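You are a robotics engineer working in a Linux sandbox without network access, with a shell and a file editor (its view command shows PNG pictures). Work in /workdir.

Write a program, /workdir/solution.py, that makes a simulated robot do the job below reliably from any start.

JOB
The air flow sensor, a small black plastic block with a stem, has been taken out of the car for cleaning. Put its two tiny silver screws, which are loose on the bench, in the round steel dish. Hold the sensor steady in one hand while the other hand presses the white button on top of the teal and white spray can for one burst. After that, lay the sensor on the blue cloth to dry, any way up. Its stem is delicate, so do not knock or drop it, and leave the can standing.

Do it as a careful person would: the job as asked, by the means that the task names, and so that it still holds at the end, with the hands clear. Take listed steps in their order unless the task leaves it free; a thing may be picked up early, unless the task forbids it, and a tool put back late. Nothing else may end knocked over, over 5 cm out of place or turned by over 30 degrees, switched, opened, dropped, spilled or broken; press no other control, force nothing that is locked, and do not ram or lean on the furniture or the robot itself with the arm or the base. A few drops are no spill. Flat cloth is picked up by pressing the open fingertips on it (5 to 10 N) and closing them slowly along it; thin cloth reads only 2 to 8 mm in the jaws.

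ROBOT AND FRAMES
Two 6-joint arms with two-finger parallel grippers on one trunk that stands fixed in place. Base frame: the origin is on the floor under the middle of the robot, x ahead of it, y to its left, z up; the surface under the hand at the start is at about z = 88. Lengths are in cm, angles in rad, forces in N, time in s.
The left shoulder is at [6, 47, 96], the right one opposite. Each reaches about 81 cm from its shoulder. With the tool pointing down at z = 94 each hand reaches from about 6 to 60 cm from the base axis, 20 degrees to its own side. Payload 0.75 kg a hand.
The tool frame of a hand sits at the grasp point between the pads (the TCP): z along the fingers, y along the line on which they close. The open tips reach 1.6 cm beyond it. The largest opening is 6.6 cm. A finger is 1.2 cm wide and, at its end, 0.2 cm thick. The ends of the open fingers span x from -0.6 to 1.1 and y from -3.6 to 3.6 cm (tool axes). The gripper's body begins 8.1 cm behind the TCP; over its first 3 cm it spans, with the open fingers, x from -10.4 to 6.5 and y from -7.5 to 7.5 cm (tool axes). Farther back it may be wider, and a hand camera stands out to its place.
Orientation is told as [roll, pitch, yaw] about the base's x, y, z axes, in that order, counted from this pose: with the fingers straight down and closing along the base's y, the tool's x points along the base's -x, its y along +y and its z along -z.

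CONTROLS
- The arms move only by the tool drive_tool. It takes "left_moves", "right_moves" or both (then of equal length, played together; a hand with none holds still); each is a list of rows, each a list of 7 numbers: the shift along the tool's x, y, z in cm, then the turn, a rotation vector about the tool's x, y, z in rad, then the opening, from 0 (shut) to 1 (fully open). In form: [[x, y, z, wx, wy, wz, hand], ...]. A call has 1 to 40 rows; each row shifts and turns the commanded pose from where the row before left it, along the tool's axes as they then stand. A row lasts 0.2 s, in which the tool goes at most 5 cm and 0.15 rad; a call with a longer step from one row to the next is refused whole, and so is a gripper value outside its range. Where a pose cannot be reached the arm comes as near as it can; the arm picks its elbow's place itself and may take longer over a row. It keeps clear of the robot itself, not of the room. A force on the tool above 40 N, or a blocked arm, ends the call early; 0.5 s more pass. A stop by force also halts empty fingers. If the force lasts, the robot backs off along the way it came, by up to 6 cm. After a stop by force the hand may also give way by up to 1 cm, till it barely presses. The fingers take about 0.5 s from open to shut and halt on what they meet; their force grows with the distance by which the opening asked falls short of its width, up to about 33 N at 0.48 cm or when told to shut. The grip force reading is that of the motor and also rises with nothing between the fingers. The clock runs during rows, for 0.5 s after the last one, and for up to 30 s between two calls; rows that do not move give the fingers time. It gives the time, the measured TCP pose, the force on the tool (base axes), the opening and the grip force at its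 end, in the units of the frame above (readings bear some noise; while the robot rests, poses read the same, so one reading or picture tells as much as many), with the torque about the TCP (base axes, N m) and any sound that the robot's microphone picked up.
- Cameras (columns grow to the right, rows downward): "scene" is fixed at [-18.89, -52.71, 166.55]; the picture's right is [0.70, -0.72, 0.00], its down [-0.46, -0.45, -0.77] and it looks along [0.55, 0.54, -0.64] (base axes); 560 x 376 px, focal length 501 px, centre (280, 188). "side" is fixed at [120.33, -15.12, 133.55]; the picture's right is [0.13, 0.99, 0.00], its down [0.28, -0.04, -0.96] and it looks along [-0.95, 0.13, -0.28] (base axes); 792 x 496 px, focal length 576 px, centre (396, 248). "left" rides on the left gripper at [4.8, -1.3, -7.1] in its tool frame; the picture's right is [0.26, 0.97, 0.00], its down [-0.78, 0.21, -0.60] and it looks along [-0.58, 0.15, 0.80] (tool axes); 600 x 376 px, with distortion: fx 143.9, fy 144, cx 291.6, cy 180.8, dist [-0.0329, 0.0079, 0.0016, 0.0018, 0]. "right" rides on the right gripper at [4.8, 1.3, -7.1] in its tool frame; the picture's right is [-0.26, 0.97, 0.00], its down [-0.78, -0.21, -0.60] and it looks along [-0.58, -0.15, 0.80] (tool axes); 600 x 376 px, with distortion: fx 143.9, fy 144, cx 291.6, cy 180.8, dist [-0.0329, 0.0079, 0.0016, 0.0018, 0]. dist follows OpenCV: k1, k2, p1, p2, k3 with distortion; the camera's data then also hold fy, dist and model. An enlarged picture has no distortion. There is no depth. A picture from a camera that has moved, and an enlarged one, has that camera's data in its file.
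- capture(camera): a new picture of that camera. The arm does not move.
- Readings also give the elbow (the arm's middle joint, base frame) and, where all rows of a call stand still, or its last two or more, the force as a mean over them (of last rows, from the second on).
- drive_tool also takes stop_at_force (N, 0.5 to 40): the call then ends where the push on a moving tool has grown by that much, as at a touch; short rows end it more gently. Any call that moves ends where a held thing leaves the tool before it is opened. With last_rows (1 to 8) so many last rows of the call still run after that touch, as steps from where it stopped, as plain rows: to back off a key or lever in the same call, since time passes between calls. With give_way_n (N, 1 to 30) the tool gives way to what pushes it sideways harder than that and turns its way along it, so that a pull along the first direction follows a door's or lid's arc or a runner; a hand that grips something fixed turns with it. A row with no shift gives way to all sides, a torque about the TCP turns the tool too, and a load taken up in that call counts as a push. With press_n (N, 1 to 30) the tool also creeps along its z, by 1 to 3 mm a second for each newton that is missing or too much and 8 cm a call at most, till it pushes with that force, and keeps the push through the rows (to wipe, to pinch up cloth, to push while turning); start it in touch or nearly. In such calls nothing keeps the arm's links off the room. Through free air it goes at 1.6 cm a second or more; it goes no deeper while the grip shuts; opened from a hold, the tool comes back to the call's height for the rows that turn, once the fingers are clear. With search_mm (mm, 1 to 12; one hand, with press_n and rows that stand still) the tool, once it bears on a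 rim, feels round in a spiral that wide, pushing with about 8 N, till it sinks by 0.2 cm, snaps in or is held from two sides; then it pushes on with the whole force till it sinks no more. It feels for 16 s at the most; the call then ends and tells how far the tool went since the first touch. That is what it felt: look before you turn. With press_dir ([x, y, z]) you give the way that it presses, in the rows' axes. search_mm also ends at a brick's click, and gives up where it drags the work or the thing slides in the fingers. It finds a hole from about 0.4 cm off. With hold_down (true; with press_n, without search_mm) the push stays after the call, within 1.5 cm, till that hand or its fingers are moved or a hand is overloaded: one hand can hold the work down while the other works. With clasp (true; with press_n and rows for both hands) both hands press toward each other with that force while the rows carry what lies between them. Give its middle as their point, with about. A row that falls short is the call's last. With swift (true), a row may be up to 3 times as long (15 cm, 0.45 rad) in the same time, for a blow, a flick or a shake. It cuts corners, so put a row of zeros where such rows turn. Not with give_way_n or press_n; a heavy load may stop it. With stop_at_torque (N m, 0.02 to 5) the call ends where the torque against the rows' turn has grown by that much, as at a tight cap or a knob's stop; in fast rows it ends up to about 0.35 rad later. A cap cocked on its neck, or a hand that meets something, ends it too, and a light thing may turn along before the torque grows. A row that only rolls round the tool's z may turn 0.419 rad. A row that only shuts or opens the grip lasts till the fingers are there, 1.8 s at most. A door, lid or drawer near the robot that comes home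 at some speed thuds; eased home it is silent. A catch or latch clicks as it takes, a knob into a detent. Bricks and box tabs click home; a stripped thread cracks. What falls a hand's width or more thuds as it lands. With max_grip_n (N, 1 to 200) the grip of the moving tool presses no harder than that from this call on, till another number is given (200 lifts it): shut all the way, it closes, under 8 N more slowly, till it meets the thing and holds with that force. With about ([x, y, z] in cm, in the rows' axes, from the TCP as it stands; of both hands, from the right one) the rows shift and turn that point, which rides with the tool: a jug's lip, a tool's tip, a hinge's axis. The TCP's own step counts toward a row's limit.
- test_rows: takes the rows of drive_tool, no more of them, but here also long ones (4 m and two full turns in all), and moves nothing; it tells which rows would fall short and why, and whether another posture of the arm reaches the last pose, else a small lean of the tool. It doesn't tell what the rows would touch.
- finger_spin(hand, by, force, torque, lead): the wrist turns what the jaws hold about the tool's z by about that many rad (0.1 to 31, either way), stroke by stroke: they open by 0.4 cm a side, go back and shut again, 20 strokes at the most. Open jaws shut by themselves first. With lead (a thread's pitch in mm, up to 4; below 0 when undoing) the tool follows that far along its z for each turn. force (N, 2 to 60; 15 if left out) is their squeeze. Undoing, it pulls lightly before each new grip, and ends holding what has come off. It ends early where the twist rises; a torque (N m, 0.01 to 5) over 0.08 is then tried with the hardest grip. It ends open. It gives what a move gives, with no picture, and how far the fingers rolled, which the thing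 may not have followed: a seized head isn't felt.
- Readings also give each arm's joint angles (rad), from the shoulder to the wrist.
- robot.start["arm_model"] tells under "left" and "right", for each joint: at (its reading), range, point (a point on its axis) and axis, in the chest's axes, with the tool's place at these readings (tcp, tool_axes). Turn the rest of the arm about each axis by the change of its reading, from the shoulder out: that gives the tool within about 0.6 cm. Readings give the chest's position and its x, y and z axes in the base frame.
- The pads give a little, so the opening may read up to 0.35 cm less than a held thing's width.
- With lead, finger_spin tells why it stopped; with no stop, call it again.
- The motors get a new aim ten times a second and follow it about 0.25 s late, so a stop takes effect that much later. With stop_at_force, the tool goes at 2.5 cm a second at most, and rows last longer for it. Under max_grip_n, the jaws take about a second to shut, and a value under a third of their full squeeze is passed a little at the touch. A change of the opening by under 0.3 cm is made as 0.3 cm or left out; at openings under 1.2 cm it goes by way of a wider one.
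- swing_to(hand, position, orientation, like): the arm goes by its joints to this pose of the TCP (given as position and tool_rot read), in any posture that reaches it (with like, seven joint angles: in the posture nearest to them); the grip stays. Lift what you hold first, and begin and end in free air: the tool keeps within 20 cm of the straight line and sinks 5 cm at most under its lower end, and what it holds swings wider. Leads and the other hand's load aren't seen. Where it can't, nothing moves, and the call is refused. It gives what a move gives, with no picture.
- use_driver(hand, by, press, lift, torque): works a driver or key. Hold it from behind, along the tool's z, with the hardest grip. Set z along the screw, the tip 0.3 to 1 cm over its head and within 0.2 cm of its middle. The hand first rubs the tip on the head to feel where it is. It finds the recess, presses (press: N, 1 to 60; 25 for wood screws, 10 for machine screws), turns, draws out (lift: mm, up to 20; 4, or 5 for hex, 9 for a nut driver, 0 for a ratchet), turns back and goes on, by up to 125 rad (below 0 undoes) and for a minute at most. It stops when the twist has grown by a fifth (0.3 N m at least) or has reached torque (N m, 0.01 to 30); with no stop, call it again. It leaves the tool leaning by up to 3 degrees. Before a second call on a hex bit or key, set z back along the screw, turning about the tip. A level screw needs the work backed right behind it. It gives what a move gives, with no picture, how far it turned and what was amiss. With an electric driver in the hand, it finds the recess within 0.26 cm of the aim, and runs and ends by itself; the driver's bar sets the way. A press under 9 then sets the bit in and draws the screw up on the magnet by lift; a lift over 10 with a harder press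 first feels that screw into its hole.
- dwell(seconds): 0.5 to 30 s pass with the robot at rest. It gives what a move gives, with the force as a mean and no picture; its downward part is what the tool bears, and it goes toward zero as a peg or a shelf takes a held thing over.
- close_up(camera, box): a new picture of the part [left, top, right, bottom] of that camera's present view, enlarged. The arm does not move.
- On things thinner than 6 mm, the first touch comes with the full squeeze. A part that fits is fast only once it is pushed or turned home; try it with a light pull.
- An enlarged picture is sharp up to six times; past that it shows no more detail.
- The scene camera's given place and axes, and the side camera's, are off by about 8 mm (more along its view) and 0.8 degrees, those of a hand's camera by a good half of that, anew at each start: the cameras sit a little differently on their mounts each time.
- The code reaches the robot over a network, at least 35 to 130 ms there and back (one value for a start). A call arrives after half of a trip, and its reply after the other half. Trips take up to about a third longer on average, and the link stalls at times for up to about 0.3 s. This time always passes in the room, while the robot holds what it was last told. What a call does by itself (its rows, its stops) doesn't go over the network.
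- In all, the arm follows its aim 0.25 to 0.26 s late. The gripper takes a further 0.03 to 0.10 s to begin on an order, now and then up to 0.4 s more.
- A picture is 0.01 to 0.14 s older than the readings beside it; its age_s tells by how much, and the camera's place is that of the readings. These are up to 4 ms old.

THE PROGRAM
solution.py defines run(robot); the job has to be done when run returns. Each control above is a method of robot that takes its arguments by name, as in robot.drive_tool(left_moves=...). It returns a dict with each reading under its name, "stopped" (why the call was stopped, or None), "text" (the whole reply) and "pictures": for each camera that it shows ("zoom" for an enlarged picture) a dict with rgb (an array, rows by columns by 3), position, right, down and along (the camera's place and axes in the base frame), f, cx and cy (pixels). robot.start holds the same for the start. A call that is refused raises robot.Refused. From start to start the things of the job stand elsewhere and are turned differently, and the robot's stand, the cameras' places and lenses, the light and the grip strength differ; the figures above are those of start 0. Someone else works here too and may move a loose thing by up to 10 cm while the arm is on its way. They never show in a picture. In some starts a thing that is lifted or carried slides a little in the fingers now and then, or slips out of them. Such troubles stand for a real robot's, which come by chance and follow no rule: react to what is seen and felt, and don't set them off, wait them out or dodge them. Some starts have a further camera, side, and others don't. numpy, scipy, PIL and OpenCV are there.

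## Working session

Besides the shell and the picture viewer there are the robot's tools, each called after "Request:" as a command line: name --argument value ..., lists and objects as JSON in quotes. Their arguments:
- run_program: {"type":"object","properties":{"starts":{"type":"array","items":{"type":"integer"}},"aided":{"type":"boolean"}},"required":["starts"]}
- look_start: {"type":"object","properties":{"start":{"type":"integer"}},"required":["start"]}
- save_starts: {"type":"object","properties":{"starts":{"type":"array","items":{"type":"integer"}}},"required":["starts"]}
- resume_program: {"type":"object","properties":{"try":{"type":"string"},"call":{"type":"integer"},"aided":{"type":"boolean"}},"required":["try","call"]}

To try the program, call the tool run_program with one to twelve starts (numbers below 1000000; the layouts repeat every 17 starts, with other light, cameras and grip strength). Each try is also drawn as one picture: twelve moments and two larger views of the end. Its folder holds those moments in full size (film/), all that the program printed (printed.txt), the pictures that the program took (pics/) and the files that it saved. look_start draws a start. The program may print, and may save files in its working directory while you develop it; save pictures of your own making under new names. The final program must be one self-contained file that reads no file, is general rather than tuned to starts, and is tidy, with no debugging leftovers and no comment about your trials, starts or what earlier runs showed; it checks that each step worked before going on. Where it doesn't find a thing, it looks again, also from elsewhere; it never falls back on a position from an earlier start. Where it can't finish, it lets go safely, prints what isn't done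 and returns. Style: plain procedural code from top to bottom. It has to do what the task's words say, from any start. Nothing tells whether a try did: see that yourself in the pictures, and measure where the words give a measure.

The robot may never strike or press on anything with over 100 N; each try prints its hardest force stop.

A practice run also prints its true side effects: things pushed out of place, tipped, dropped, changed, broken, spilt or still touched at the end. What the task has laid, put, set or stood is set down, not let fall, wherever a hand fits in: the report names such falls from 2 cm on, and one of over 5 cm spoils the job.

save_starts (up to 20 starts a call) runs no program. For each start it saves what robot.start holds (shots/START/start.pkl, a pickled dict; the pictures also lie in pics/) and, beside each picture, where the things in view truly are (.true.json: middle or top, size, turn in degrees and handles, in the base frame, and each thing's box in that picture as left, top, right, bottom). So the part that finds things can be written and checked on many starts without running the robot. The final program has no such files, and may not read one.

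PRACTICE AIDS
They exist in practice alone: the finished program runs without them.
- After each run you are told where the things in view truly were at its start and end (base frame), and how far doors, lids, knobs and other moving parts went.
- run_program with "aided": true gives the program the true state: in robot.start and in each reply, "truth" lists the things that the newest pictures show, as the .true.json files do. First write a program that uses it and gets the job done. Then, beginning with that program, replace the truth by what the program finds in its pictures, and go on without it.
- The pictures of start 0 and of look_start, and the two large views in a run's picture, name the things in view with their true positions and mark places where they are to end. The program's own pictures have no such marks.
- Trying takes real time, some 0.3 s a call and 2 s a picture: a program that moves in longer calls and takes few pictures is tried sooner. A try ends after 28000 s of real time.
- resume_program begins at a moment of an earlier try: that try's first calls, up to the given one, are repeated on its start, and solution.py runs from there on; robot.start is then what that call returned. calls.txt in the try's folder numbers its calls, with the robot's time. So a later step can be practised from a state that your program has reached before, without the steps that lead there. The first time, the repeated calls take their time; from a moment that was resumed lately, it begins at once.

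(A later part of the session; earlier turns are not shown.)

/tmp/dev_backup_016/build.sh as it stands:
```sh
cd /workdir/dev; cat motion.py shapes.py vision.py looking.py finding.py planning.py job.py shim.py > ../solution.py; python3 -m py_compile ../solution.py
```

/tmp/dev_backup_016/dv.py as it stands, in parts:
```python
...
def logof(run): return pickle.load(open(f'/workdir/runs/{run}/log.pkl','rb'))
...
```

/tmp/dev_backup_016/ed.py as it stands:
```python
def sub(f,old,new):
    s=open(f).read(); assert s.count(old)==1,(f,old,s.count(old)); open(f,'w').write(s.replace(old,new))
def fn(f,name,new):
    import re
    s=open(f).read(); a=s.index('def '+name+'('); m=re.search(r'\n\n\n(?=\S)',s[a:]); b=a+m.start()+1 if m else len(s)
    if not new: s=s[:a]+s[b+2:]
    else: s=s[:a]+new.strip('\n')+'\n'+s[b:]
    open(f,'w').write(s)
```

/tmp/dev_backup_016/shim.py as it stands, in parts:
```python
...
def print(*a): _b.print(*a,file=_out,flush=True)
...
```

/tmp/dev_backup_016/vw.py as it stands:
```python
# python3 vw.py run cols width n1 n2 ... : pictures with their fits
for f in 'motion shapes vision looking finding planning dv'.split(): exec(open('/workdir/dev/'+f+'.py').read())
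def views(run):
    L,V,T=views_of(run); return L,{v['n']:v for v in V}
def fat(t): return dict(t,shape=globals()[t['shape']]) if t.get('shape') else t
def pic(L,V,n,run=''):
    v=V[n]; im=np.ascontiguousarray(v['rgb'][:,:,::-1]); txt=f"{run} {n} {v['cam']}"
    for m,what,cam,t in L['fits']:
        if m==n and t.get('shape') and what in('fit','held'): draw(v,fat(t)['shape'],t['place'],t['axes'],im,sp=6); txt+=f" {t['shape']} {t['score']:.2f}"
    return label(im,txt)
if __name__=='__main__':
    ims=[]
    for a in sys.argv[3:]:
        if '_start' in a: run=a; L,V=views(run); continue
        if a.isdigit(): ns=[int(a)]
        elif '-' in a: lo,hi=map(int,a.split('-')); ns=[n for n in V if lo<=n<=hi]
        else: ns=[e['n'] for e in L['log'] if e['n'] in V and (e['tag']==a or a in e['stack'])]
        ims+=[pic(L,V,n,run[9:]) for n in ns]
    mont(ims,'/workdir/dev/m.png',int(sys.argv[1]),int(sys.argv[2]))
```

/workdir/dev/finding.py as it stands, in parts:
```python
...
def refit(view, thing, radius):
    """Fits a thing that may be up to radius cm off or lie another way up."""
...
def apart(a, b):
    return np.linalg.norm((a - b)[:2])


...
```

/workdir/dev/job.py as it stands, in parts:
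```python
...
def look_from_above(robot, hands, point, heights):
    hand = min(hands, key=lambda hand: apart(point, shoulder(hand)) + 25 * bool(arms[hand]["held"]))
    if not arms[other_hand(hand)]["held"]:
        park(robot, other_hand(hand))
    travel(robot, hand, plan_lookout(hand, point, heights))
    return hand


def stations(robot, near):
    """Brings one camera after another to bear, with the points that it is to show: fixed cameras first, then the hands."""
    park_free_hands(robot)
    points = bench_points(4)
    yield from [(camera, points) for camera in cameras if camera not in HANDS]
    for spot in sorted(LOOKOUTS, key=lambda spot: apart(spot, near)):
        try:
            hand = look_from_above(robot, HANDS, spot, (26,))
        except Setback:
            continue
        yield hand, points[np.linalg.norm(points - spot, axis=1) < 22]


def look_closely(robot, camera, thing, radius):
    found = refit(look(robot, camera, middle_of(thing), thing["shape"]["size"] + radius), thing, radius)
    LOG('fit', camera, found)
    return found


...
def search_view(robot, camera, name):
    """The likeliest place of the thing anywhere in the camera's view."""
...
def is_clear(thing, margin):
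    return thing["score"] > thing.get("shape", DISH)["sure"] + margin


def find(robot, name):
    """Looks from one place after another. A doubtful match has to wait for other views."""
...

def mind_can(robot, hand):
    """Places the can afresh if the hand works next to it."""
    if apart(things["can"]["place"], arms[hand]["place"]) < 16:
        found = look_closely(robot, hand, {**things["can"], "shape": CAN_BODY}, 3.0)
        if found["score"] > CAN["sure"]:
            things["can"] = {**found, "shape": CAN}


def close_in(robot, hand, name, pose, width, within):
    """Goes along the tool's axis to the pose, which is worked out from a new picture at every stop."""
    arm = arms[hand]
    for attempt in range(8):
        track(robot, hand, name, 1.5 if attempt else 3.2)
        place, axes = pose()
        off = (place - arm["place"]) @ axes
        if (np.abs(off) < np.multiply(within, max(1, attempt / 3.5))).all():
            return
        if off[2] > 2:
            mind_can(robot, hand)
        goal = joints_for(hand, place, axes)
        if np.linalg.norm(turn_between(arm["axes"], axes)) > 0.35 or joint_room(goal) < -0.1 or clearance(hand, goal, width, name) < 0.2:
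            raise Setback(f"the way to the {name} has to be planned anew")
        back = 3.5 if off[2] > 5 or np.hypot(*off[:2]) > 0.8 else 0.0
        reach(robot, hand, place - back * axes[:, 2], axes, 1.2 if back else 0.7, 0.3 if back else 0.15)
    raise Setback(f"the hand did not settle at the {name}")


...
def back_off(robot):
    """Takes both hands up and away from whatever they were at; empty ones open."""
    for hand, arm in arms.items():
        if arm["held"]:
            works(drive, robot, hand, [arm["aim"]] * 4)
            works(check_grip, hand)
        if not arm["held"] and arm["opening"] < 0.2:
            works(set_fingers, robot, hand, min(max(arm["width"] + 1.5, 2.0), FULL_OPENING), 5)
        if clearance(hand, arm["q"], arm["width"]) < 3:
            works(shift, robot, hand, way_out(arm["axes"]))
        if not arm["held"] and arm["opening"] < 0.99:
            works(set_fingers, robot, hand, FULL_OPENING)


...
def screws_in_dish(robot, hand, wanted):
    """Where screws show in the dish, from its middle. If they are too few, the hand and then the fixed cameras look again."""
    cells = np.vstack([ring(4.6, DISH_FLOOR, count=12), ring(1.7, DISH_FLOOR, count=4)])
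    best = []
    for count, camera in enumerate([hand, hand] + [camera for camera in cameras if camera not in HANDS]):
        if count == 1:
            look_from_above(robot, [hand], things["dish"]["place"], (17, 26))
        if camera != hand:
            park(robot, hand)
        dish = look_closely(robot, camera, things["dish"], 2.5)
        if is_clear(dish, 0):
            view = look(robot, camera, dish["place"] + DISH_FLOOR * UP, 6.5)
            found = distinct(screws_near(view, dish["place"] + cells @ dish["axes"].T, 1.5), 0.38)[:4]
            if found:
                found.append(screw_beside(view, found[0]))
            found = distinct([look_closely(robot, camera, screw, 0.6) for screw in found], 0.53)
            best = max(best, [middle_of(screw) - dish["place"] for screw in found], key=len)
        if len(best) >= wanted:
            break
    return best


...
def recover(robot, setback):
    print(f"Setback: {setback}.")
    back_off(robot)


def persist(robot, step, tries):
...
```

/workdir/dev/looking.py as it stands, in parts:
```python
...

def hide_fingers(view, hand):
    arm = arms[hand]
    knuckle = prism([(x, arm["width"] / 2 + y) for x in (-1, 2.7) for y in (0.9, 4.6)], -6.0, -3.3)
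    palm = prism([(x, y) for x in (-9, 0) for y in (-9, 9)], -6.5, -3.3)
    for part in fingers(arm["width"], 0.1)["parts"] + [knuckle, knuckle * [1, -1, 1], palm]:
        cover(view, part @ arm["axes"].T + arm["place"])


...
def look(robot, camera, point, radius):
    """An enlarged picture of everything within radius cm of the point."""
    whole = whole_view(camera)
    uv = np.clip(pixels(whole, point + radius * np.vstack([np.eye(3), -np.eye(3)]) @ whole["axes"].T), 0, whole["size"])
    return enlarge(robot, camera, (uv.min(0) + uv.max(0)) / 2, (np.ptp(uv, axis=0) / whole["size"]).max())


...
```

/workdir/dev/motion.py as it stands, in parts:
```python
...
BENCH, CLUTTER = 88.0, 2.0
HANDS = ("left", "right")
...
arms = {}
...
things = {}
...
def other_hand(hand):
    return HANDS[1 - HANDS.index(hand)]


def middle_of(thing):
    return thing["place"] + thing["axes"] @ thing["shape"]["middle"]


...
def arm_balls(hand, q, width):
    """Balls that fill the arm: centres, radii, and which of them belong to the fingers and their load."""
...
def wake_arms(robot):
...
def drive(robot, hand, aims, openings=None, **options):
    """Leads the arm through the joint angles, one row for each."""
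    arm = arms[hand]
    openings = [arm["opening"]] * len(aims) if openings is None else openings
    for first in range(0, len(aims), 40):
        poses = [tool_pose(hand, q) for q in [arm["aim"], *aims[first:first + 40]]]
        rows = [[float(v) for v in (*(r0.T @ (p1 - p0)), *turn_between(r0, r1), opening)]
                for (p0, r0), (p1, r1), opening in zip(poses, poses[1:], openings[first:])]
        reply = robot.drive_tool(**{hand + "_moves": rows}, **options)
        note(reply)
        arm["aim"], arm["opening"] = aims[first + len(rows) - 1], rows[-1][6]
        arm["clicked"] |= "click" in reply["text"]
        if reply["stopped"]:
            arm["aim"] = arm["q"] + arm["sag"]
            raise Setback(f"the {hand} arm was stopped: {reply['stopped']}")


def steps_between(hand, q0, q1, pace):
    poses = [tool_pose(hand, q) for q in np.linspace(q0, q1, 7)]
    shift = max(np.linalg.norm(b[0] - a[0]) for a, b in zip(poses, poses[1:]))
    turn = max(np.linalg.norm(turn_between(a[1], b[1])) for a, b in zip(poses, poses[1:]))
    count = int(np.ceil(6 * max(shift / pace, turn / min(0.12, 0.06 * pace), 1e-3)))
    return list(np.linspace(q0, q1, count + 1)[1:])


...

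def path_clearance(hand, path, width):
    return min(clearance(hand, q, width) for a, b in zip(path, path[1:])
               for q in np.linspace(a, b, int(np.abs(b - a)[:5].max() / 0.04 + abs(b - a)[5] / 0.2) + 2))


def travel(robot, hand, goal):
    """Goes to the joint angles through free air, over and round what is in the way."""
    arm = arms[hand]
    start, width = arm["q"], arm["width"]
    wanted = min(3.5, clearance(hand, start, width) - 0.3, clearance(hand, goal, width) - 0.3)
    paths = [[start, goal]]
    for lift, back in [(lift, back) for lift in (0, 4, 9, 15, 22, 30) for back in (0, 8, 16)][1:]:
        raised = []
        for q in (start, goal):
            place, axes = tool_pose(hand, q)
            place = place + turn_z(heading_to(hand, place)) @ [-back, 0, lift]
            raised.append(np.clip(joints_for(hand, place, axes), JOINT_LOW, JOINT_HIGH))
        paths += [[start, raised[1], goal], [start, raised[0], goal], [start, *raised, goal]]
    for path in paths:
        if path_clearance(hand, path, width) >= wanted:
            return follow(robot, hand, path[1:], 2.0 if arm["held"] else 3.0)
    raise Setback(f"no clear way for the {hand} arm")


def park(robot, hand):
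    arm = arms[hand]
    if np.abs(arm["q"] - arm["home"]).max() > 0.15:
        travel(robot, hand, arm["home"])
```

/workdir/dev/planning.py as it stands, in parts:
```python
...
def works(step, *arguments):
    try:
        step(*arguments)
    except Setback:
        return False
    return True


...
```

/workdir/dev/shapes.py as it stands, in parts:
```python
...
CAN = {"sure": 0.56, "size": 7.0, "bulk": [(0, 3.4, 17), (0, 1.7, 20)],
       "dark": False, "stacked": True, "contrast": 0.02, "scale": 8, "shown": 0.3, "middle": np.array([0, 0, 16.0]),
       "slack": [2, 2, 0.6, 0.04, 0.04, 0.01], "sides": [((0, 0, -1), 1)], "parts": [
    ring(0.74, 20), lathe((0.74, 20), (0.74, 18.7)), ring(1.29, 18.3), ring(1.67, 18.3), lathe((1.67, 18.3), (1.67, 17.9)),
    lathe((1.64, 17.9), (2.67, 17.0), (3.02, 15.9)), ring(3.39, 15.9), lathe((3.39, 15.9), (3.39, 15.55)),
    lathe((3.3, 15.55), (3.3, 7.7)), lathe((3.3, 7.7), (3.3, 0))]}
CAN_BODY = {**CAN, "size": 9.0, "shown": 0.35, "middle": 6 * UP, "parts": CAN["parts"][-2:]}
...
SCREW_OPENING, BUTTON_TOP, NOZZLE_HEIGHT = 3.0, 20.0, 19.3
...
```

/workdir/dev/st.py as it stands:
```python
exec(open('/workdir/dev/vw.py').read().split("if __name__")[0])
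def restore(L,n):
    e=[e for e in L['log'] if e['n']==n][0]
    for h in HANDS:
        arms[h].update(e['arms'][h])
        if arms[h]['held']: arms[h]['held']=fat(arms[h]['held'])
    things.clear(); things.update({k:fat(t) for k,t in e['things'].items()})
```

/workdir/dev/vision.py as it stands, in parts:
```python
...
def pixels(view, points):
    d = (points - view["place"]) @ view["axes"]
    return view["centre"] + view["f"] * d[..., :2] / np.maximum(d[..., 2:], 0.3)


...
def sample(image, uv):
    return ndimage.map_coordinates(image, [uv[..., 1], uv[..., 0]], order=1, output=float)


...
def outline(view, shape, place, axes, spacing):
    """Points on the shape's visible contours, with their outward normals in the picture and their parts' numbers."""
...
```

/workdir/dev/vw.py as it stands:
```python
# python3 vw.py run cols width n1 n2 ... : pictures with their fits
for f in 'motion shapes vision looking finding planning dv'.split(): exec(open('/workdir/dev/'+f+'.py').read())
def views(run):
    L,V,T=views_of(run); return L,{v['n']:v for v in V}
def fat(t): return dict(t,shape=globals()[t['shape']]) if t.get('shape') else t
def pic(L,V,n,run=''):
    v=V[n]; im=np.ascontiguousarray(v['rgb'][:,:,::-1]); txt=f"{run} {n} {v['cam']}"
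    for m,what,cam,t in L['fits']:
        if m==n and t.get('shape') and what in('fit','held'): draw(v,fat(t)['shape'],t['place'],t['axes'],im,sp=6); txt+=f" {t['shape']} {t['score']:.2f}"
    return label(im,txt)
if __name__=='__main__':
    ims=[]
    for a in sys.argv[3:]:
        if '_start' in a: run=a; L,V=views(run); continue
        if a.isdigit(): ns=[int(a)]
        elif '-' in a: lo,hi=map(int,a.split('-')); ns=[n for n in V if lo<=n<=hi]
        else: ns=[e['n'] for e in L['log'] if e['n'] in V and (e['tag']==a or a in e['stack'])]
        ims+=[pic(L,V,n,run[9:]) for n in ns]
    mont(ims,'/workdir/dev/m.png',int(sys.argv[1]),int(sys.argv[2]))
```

View /workdir/dev/m.png

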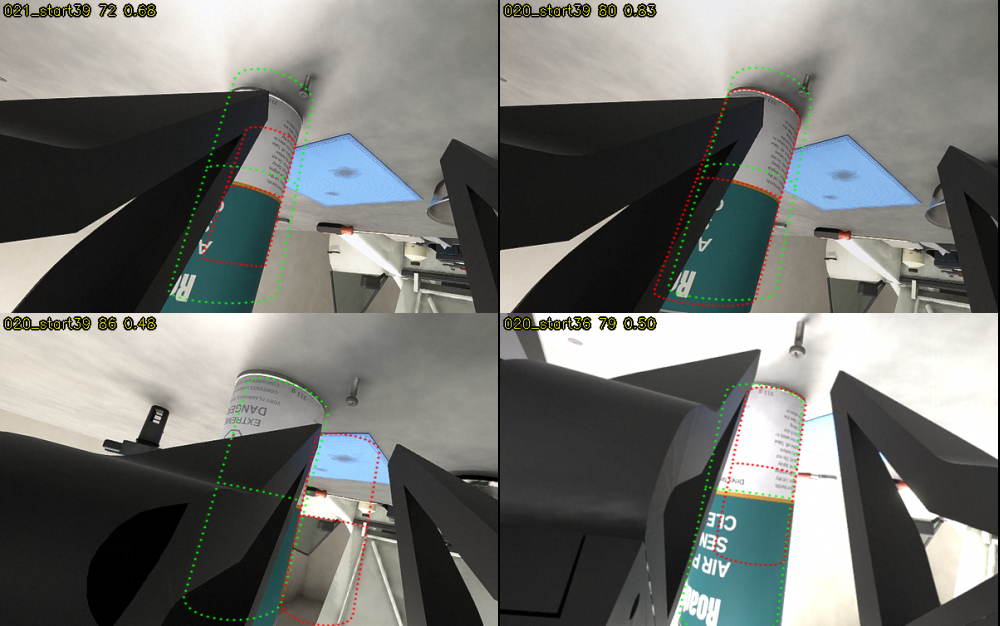

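```bash
cd /workdir/dev; cat > t52.py <<'E'
exec(open("/workdir/dev/st.py").read())
runs=sorted(os.path.basename(p) for p in glob.glob('/workdir/runs/01[6789]_*')+glob.glob('/workdir/runs/02[01]_*'))
rows=[]
for run in runs:
    L,V=views(run)
    F=L['fits']
    for i,(n,what,cam,t) in enumerate(F):
        if what=='fit' and t.get('shape')=='CAN_BODY':
            restore(L,n); v=V[n]; e=[e for e in L['log'] if e['n']==n][0]
            tr=[np.array(x['centre']) for x in L['start']['truth'] if x['name']=='sensor cleaner can'][0]
            pts=outline(v,CAN_BODY,t['place'],t['axes'],3.0)[0]; seen=(sample(v['free'],pixels(v,pts))>.9).mean()
            rows.append((t['score'],run,n,cam,e['stack'][-5],seen,(t['place']-tr)[:2],t['place'][2],apart(t['place'],things['can']['place']),(things['can']['place']-tr)[:2]))
rows.sort(key=lambda r:-r[0]); print(len(rows))
for r in rows:
    if r[0]>0.45: print(f"{r[0]:.2f} {r[1]} {r[2]} {r[3][0]} {r[4][:7]} seen {r[5]:.2f} err {r[6].round(1)} z {r[7]:.1f} moved {r[8]:.1f} prior {r[9].round(1)}")
E
python3 t52.py | awk 'NR==1 || NR%3==0 || $1<0.72'
```

```text
145
0.83 019_start43 86 l confirm seen 0.36 err [0.8 0.1] z 87.5 moved 1.0 prior [0.2 0.8]
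0.81 018_start14 86 l close_i seen 0.35 err [-0.   0.1] z 87.8 moved 0.1 prior [0.  0.1]
0.80 018_start14 83 l close_i seen 0.46 err [0.  0.1] z 87.7 moved 0.6 prior [ 0.4 -0.4]
0.78 016_start10 309 l confirm seen 0.42 err [-0.5  0.7] z 88.0 moved 1.5 prior [-0.7 -0.7]
0.78 016_start6 88 l confirm seen 0.57 err [ 0.1 -0.6] z 87.7 moved 1.2 prior [-1.  -0.8]
0.76 016_start10 732 l confirm seen 0.53 err [-0.6 -0.5] z 88.5 moved 1.3 prior [-0.5  0.8]
0.75 016_start9 31 l confirm seen 0.51 err [0.6 0.5] z 87.6 moved 2.1 prior [-1.4 -0.3]
0.75 019_start37 98 l confirm seen 0.68 err [0.5 0.1] z 88.7 moved 2.6 prior [-1.6 -1.4]
0.74 017_start9 83 l confirm seen 0.31 err [0.6 0.2] z 87.4 moved 1.0 prior [0. 1.]
0.73 018_start22 43 l close_i seen 0.37 err [-0.6 -1.2] z 88.7 moved 1.0 prior [-0.2 -2.1]
0.72 018_start16 34 l confirm seen 0.29 err [-0.  -0.7] z 88.7 moved 0.3 prior [-0.3 -0.5]
0.71 018_start22 36 l confirm seen 0.38 err [-0.2 -2.1] z 88.4 moved 2.3 prior [-1.5 -0.2]
0.71 019_start40 97 l close_i seen 0.46 err [-1.  -1.1] z 87.7 moved 1.2 prior [ 0.1 -0.5]
0.70 016_start3 78 l confirm seen 0.44 err [-0.5  0.3] z 88.2 moved 1.0 prior [0.4 0.8]
0.70 019_start37 124 l confirm seen 0.68 err [0.6 0.1] z 88.8 moved 1.0 prior [-0.   0.9]
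0.70 019_start37 135 l close_i seen 0.39 err [0.1 1.4] z 87.3 moved 0.4 prior [-0.2  1.2]
0.69 019_start35 249 l confirm seen 0.62 err [ 0.1 -0.9] z 88.4 moved 0.9 prior [-0.1 -0. ]
0.69 019_start37 161 l confirm seen 0.65 err [0.6 0.1] z 88.7 moved 1.4 prior [0.1 1.4]
0.69 016_start3 134 l confirm seen 0.49 err [-0.5  0.2] z 88.0 moved 0.2 prior [-0.7  0.3]
0.68 021_start39 72 l confirm seen 0.40 err [ 6.5 -9.7] z 86.3 moved 12.4 prior [-1.2  0. ]
0.68 016_start3 167 l close_i seen 0.42 err [0.2 0.8] z 88.1 moved 0.8 prior [-0.4  0.2]
0.67 016_start5 101 l close_i seen 0.36 err [ 0.1 -2.8] z 87.4 moved 0.5 prior [-0.  -2.3]
0.67 018_start14 40 l close_i seen 0.30 err [ 0.1 -0.7] z 88.0 moved 0.4 prior [ 0.2 -0.3]
0.67 020_start37 99 l close_i seen 0.42 err [-0.1  0.8] z 87.6 moved 1.0 prior [0.6 0.1]
0.66 019_start37 106 l close_i seen 0.40 err [-0.   0.9] z 87.7 moved 1.0 prior [0.5 0.1]
0.66 019_start37 131 l close_i seen 0.45 err [-0.2  1.2] z 87.2 moved 1.3 prior [0.6 0.1]
0.66 019_start37 173 l close_i seen 0.43 err [1.9 0.7] z 86.3 moved 1.4 prior [0.6 0.1]
0.64 016_start10 50 l confirm seen 0.32 err [ 1.  -0.4] z 88.3 moved 0.9 prior [0.4 0.3]
0.63 019_start35 261 l confirm seen 0.78 err [-0.2  0.5] z 87.0 moved 1.5 prior [ 1.  -0.4]
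0.62 020_start37 102 l close_i seen 0.35 err [1.  0.9] z 87.3 moved 1.1 prior [-0.1  0.8]
0.60 017_start5 94 l close_i seen 0.26 err [-0.9 -1.2] z 88.8 moved 0.3 prior [-0.7 -1.4]
0.60 018_start10 69 l confirm seen 0.30 err [ 0.9 -0.4] z 88.4 moved 0.8 prior [0.3 0.1]
0.59 019_start36 88 l close_i seen 0.30 err [ 0.3 -0.7] z 88.7 moved 0.6 prior [-0.2 -1. ]
0.59 017_start10 70 l confirm seen 0.30 err [ 0.9 -0.4] z 88.3 moved 0.8 prior [0.3 0.1]
0.58 019_start40 100 l close_i seen 0.36 err [-0.7 -2. ] z 87.5 moved 0.9 prior [-1.  -1.1]
0.57 017_start7 72 l close_i seen 0.26 err [-0.4 -0.9] z 87.7 moved 1.9 prior [0.9 0.5]
0.57 019_start44 39 l confirm seen 0.33 err [ 0.8 -0.3] z 88.0 moved 0.9 prior [0.1 0.3]
0.56 020_start36 75 l close_i seen 0.31 err [ 0.3 -0.7] z 88.7 moved 1.3 prior [-0.5 -1.8]
0.56 021_start36 74 l close_i seen 0.33 err [ 0.3 -0.7] z 88.7 moved 1.3 prior [-0.5 -1.7]
0.56 017_start9 89 l close_i seen 0.23 err [0.5 0.1] z 87.5 moved 0.1 prior [0.6 0.2]
0.55 016_start9 38 l close_i seen 0.21 err [0.5 0. ] z 87.5 moved 0.4 prior [0.6 0.5]
0.55 016_start3 170 l close_i seen 0.28 err [0.4 0.8] z 88.2 moved 0.2 prior [0.2 0.8]
0.53 019_start36 82 l confirm seen 0.46 err [-0.2 -1. ] z 88.5 moved 2.4 prior [-2.6 -1.1]
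0.53 018_start22 50 l close_i seen 0.34 err [ 2.7 -5.6] z 86.3 moved 5.5 prior [-0.6 -1.2]
0.53 019_start41 39 l confirm seen 0.28 err [ 1.4 -1.9] z 88.1 moved 2.2 prior [0.8 0.2]
0.50 020_start36 79 l close_i seen 0.36 err [ 4.4 -5. ] z 86.3 moved 5.9 prior [ 0.3 -0.7]
0.49 018_start14 43 l close_i seen 0.21 err [ 0.  -0.8] z 88.1 moved 0.1 prior [ 0.1 -0.7]
0.48 020_start39 86 l close_i seen 0.41 err [5.9 1.3] z 89.7 moved 7.0 prior [-0.3 -1.9]
0.47 019_start37 169 l close_i seen 0.39 err [1.6 0.6] z 88.3 moved 1.1 prior [0.6 0.1]
0.46 019_start41 108 l close_i seen 0.24 err [ 0.2 -1.9] z 87.3 moved 1.6 prior [-0.6 -0.5]
0.45 021_start36 156 r lay_sen seen 0.22 err [0.1 1.2] z 88.7 moved 1.7 prior [-0.2 -0.5]
```

```bash
cd /workdir/dev; python3 - <<'E'
from ed import *
fn('motion.py','clearance','''
def gaps(hand, q, width, touching=None):
    """The gaps to the bench, to each known thing and to the other arm. A hand that is to touch nothing also stays over low clutter."""
    points, radii, fingers = arm_balls(hand, q, width)
    heights = points[:, 2] - arms[hand]["level"]
    spans = [np.where(fingers, np.inf, heights) if touching else heights - (CLUTTER if "can" in things else BUTTON_TOP)]
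    for name, thing in things.items():
        if name != touching and "shape" in thing:
            r = np.hypot(*(points - middle_of(thing))[:, :2].T)
            spans.append(np.min([np.hypot(np.maximum(0, np.maximum(r - outer, inner - r)), np.maximum(0, heights - top))
                                 for inner, outer, top in thing["shape"]["bulk"]], 0))
    other = other_hand(hand)
    there, sizes, _ = arm_balls(other, arms[other]["q"], arms[other]["width"])
    spans.append((np.linalg.norm(points[:, None] - there, axis=2) - sizes).min(1) - 1.0)
    return (np.array(spans) - radii).min(1)


def clearance(hand, q, width, touching=None):
    return gaps(hand, q, width, touching).min()
''')
fn('motion.py','path_clearance','''
def keeps_clear(hand, path, wanted):
    return all((gaps(hand, q, arms[hand]["width"]) >= wanted).all() for a, b in zip(path, path[1:])
               for q in np.linspace(a, b, int(np.abs(b - a)[:5].max() / 0.04 + abs(b - a)[5] / 0.2) + 2))
''')
sub('motion.py','''    start, width = arm["q"], arm["width"]
    wanted = min(3.5, clearance(hand, start, width) - 0.3, clearance(hand, goal, width) - 0.3)
''','''    start = arm["q"]
    at_ends = np.minimum(gaps(hand, start, arm["width"]), gaps(hand, goal, arm["width"])) - 0.3
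''')
sub('motion.py','''    for path in paths:
        if path_clearance(hand, path, width) >= wanted:
''','''    for margin, path in [(margin, path) for margin in (4.0, 2.5, 1.2) for path in paths]:
        if keeps_clear(hand, path, np.minimum(at_ends, margin)):
''')
sub('motion.py','''            arm["aim"] = arm["q"] + arm["sag"]
            raise''','''            arm["aim"] = arm["q"] + arm["sag"]
            arm["came from"] = aims[max(np.linalg.norm(aims - arm["aim"], axis=1).argmin() - 3, 0)]
            raise''')
sub('job.py','''    for hand, arm in arms.items():
        if arm["held"]:
''','''    for hand, arm in arms.items():
        if "came from" in arm:
            works(drive, robot, hand, steps_between(hand, arm["aim"], arm.pop("came from"), 1.5))
        if arm["held"]:
''')
fn('job.py','mind_can','''
def mind_can(robot, hand):
    """Places the can afresh if the hand works next to it. The fingers may hide much of it, so only a small change is believed."""
    can = things["can"]
    if apart(can["place"], arms[hand]["place"]) < 16:
        found = look_closely(robot, hand, {**can, "shape": CAN_BODY}, 3.0)
        if is_clear(found, 0) and apart(found["place"], can["place"]) < 3.2 and abs(found["place"][2] - BENCH) < 1.2:
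            things["can"] = {**found, "shape": CAN}


def recheck_can(robot):
    """Takes the fixed cameras' word for it if they show the can far from where it is thought to stand."""
    seen = [search_view(robot, camera, "can") for camera in fixed_cameras()] if "can" in things else []
    seen = [can for can in seen if is_clear(can, 0.08)]
    if seen and all(apart(can["place"], things["can"]["place"]) > 5.5 for can in seen):
        things["can"] = max(seen, key=score_of)
''')
s=open('job.py').read()
s=s.replace('[(camera, points) for camera in cameras if camera not in HANDS]','[(camera, points) for camera in fixed_cameras()]').replace('[hand, hand] + [camera for camera in cameras if camera not in HANDS]','[hand, hand] + fixed_cameras()')
open('job.py','w').write(s)
sub('looking.py','def hide_fingers(','''def fixed_cameras():
    return [camera for camera in cameras if camera not in HANDS]


def hide_fingers(''')
sub('job.py','''    print(f"Setback: {setback}.")
    back_off(robot)
''','''    print(f"Setback: {setback}.")
    back_off(robot)
    recheck_can(robot)
''')
sub('job.py','''    park(robot, other_hand(hand))
    find(robot, "cloth")
''','''    park(robot, other_hand(hand))
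    recheck_can(robot)
    find(robot, "cloth")
''')
sub('job.py','''    found = refit(look(robot, camera, middle_of(thing), thing["shape"]["size"] + radius), thing, radius)
''','''    found = refit(look(robot, camera, middle_of(thing), thing["shape"]["size"] + radius), thing, radius)
    found["score"] -= 0.04 * max(0, apart(middle_of(found), middle_of(thing)) - 2 * radius - 1)
''')
E
sh build.sh; grep -n "path_clearance" *.py | grep -v "^t[0-9]"; python3 - <<'E'
exec(open("/workdir/dev/st.py").read())
# replay all travels of some runs with the new criterion
import time
runs=sorted(os.path.basename(p) for p in glob.glob('/workdir/runs/019_*')+glob.glob('/workdir/runs/020_*'))
from collections import Counter
C=Counter()
for run in runs:
    L=logof(run)
    class R: start=L['start']
    wake_arms(R); G=L['log']
    for i,e in enumerate(G):
        if e['stack'][-3:]==['travel','follow','drive'] and G[i-1]['stack']!=e['stack']:
            j=i
            while j+1<len(G) and G[j+1]['stack']==e['stack'] and len(G[j]['call'][1][list(G[j]['call'][1])[0]])==40: j+=1
            hand=list(e['call'][1])[0][:-6]; restore(L,e['n']); goal=np.array(G[j][hand+'_joint angles'])[[0,1,3,4,5,6]]
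            got=[]
            def follow(robot,hand,path,pace): got.append(path)
            t=time.time()
            try: travel(None,hand,goal); p=[arms[hand]['q']]+got[0]; ends=np.minimum(gaps(hand,p[0],arms[hand]['width']),gaps(hand,goal,arms[hand]['width']))-.3
            except Setback: print('no way',run,e['n'],e['stack'][-5:-3]); continue
            m=next(m for m in (4,2.5,1.2) if keeps_clear(hand,p,np.minimum(ends,m))); C[(m,len(p))]+=1
            if m<4: print(run,e['n'],e['stack'][-5:-3],m,ends.round(1),round(time.time()-t,1))
print(C)
E
```

```text
Counter({(4, 2): 542, (4, 3): 31, (4, 4): 18})
```

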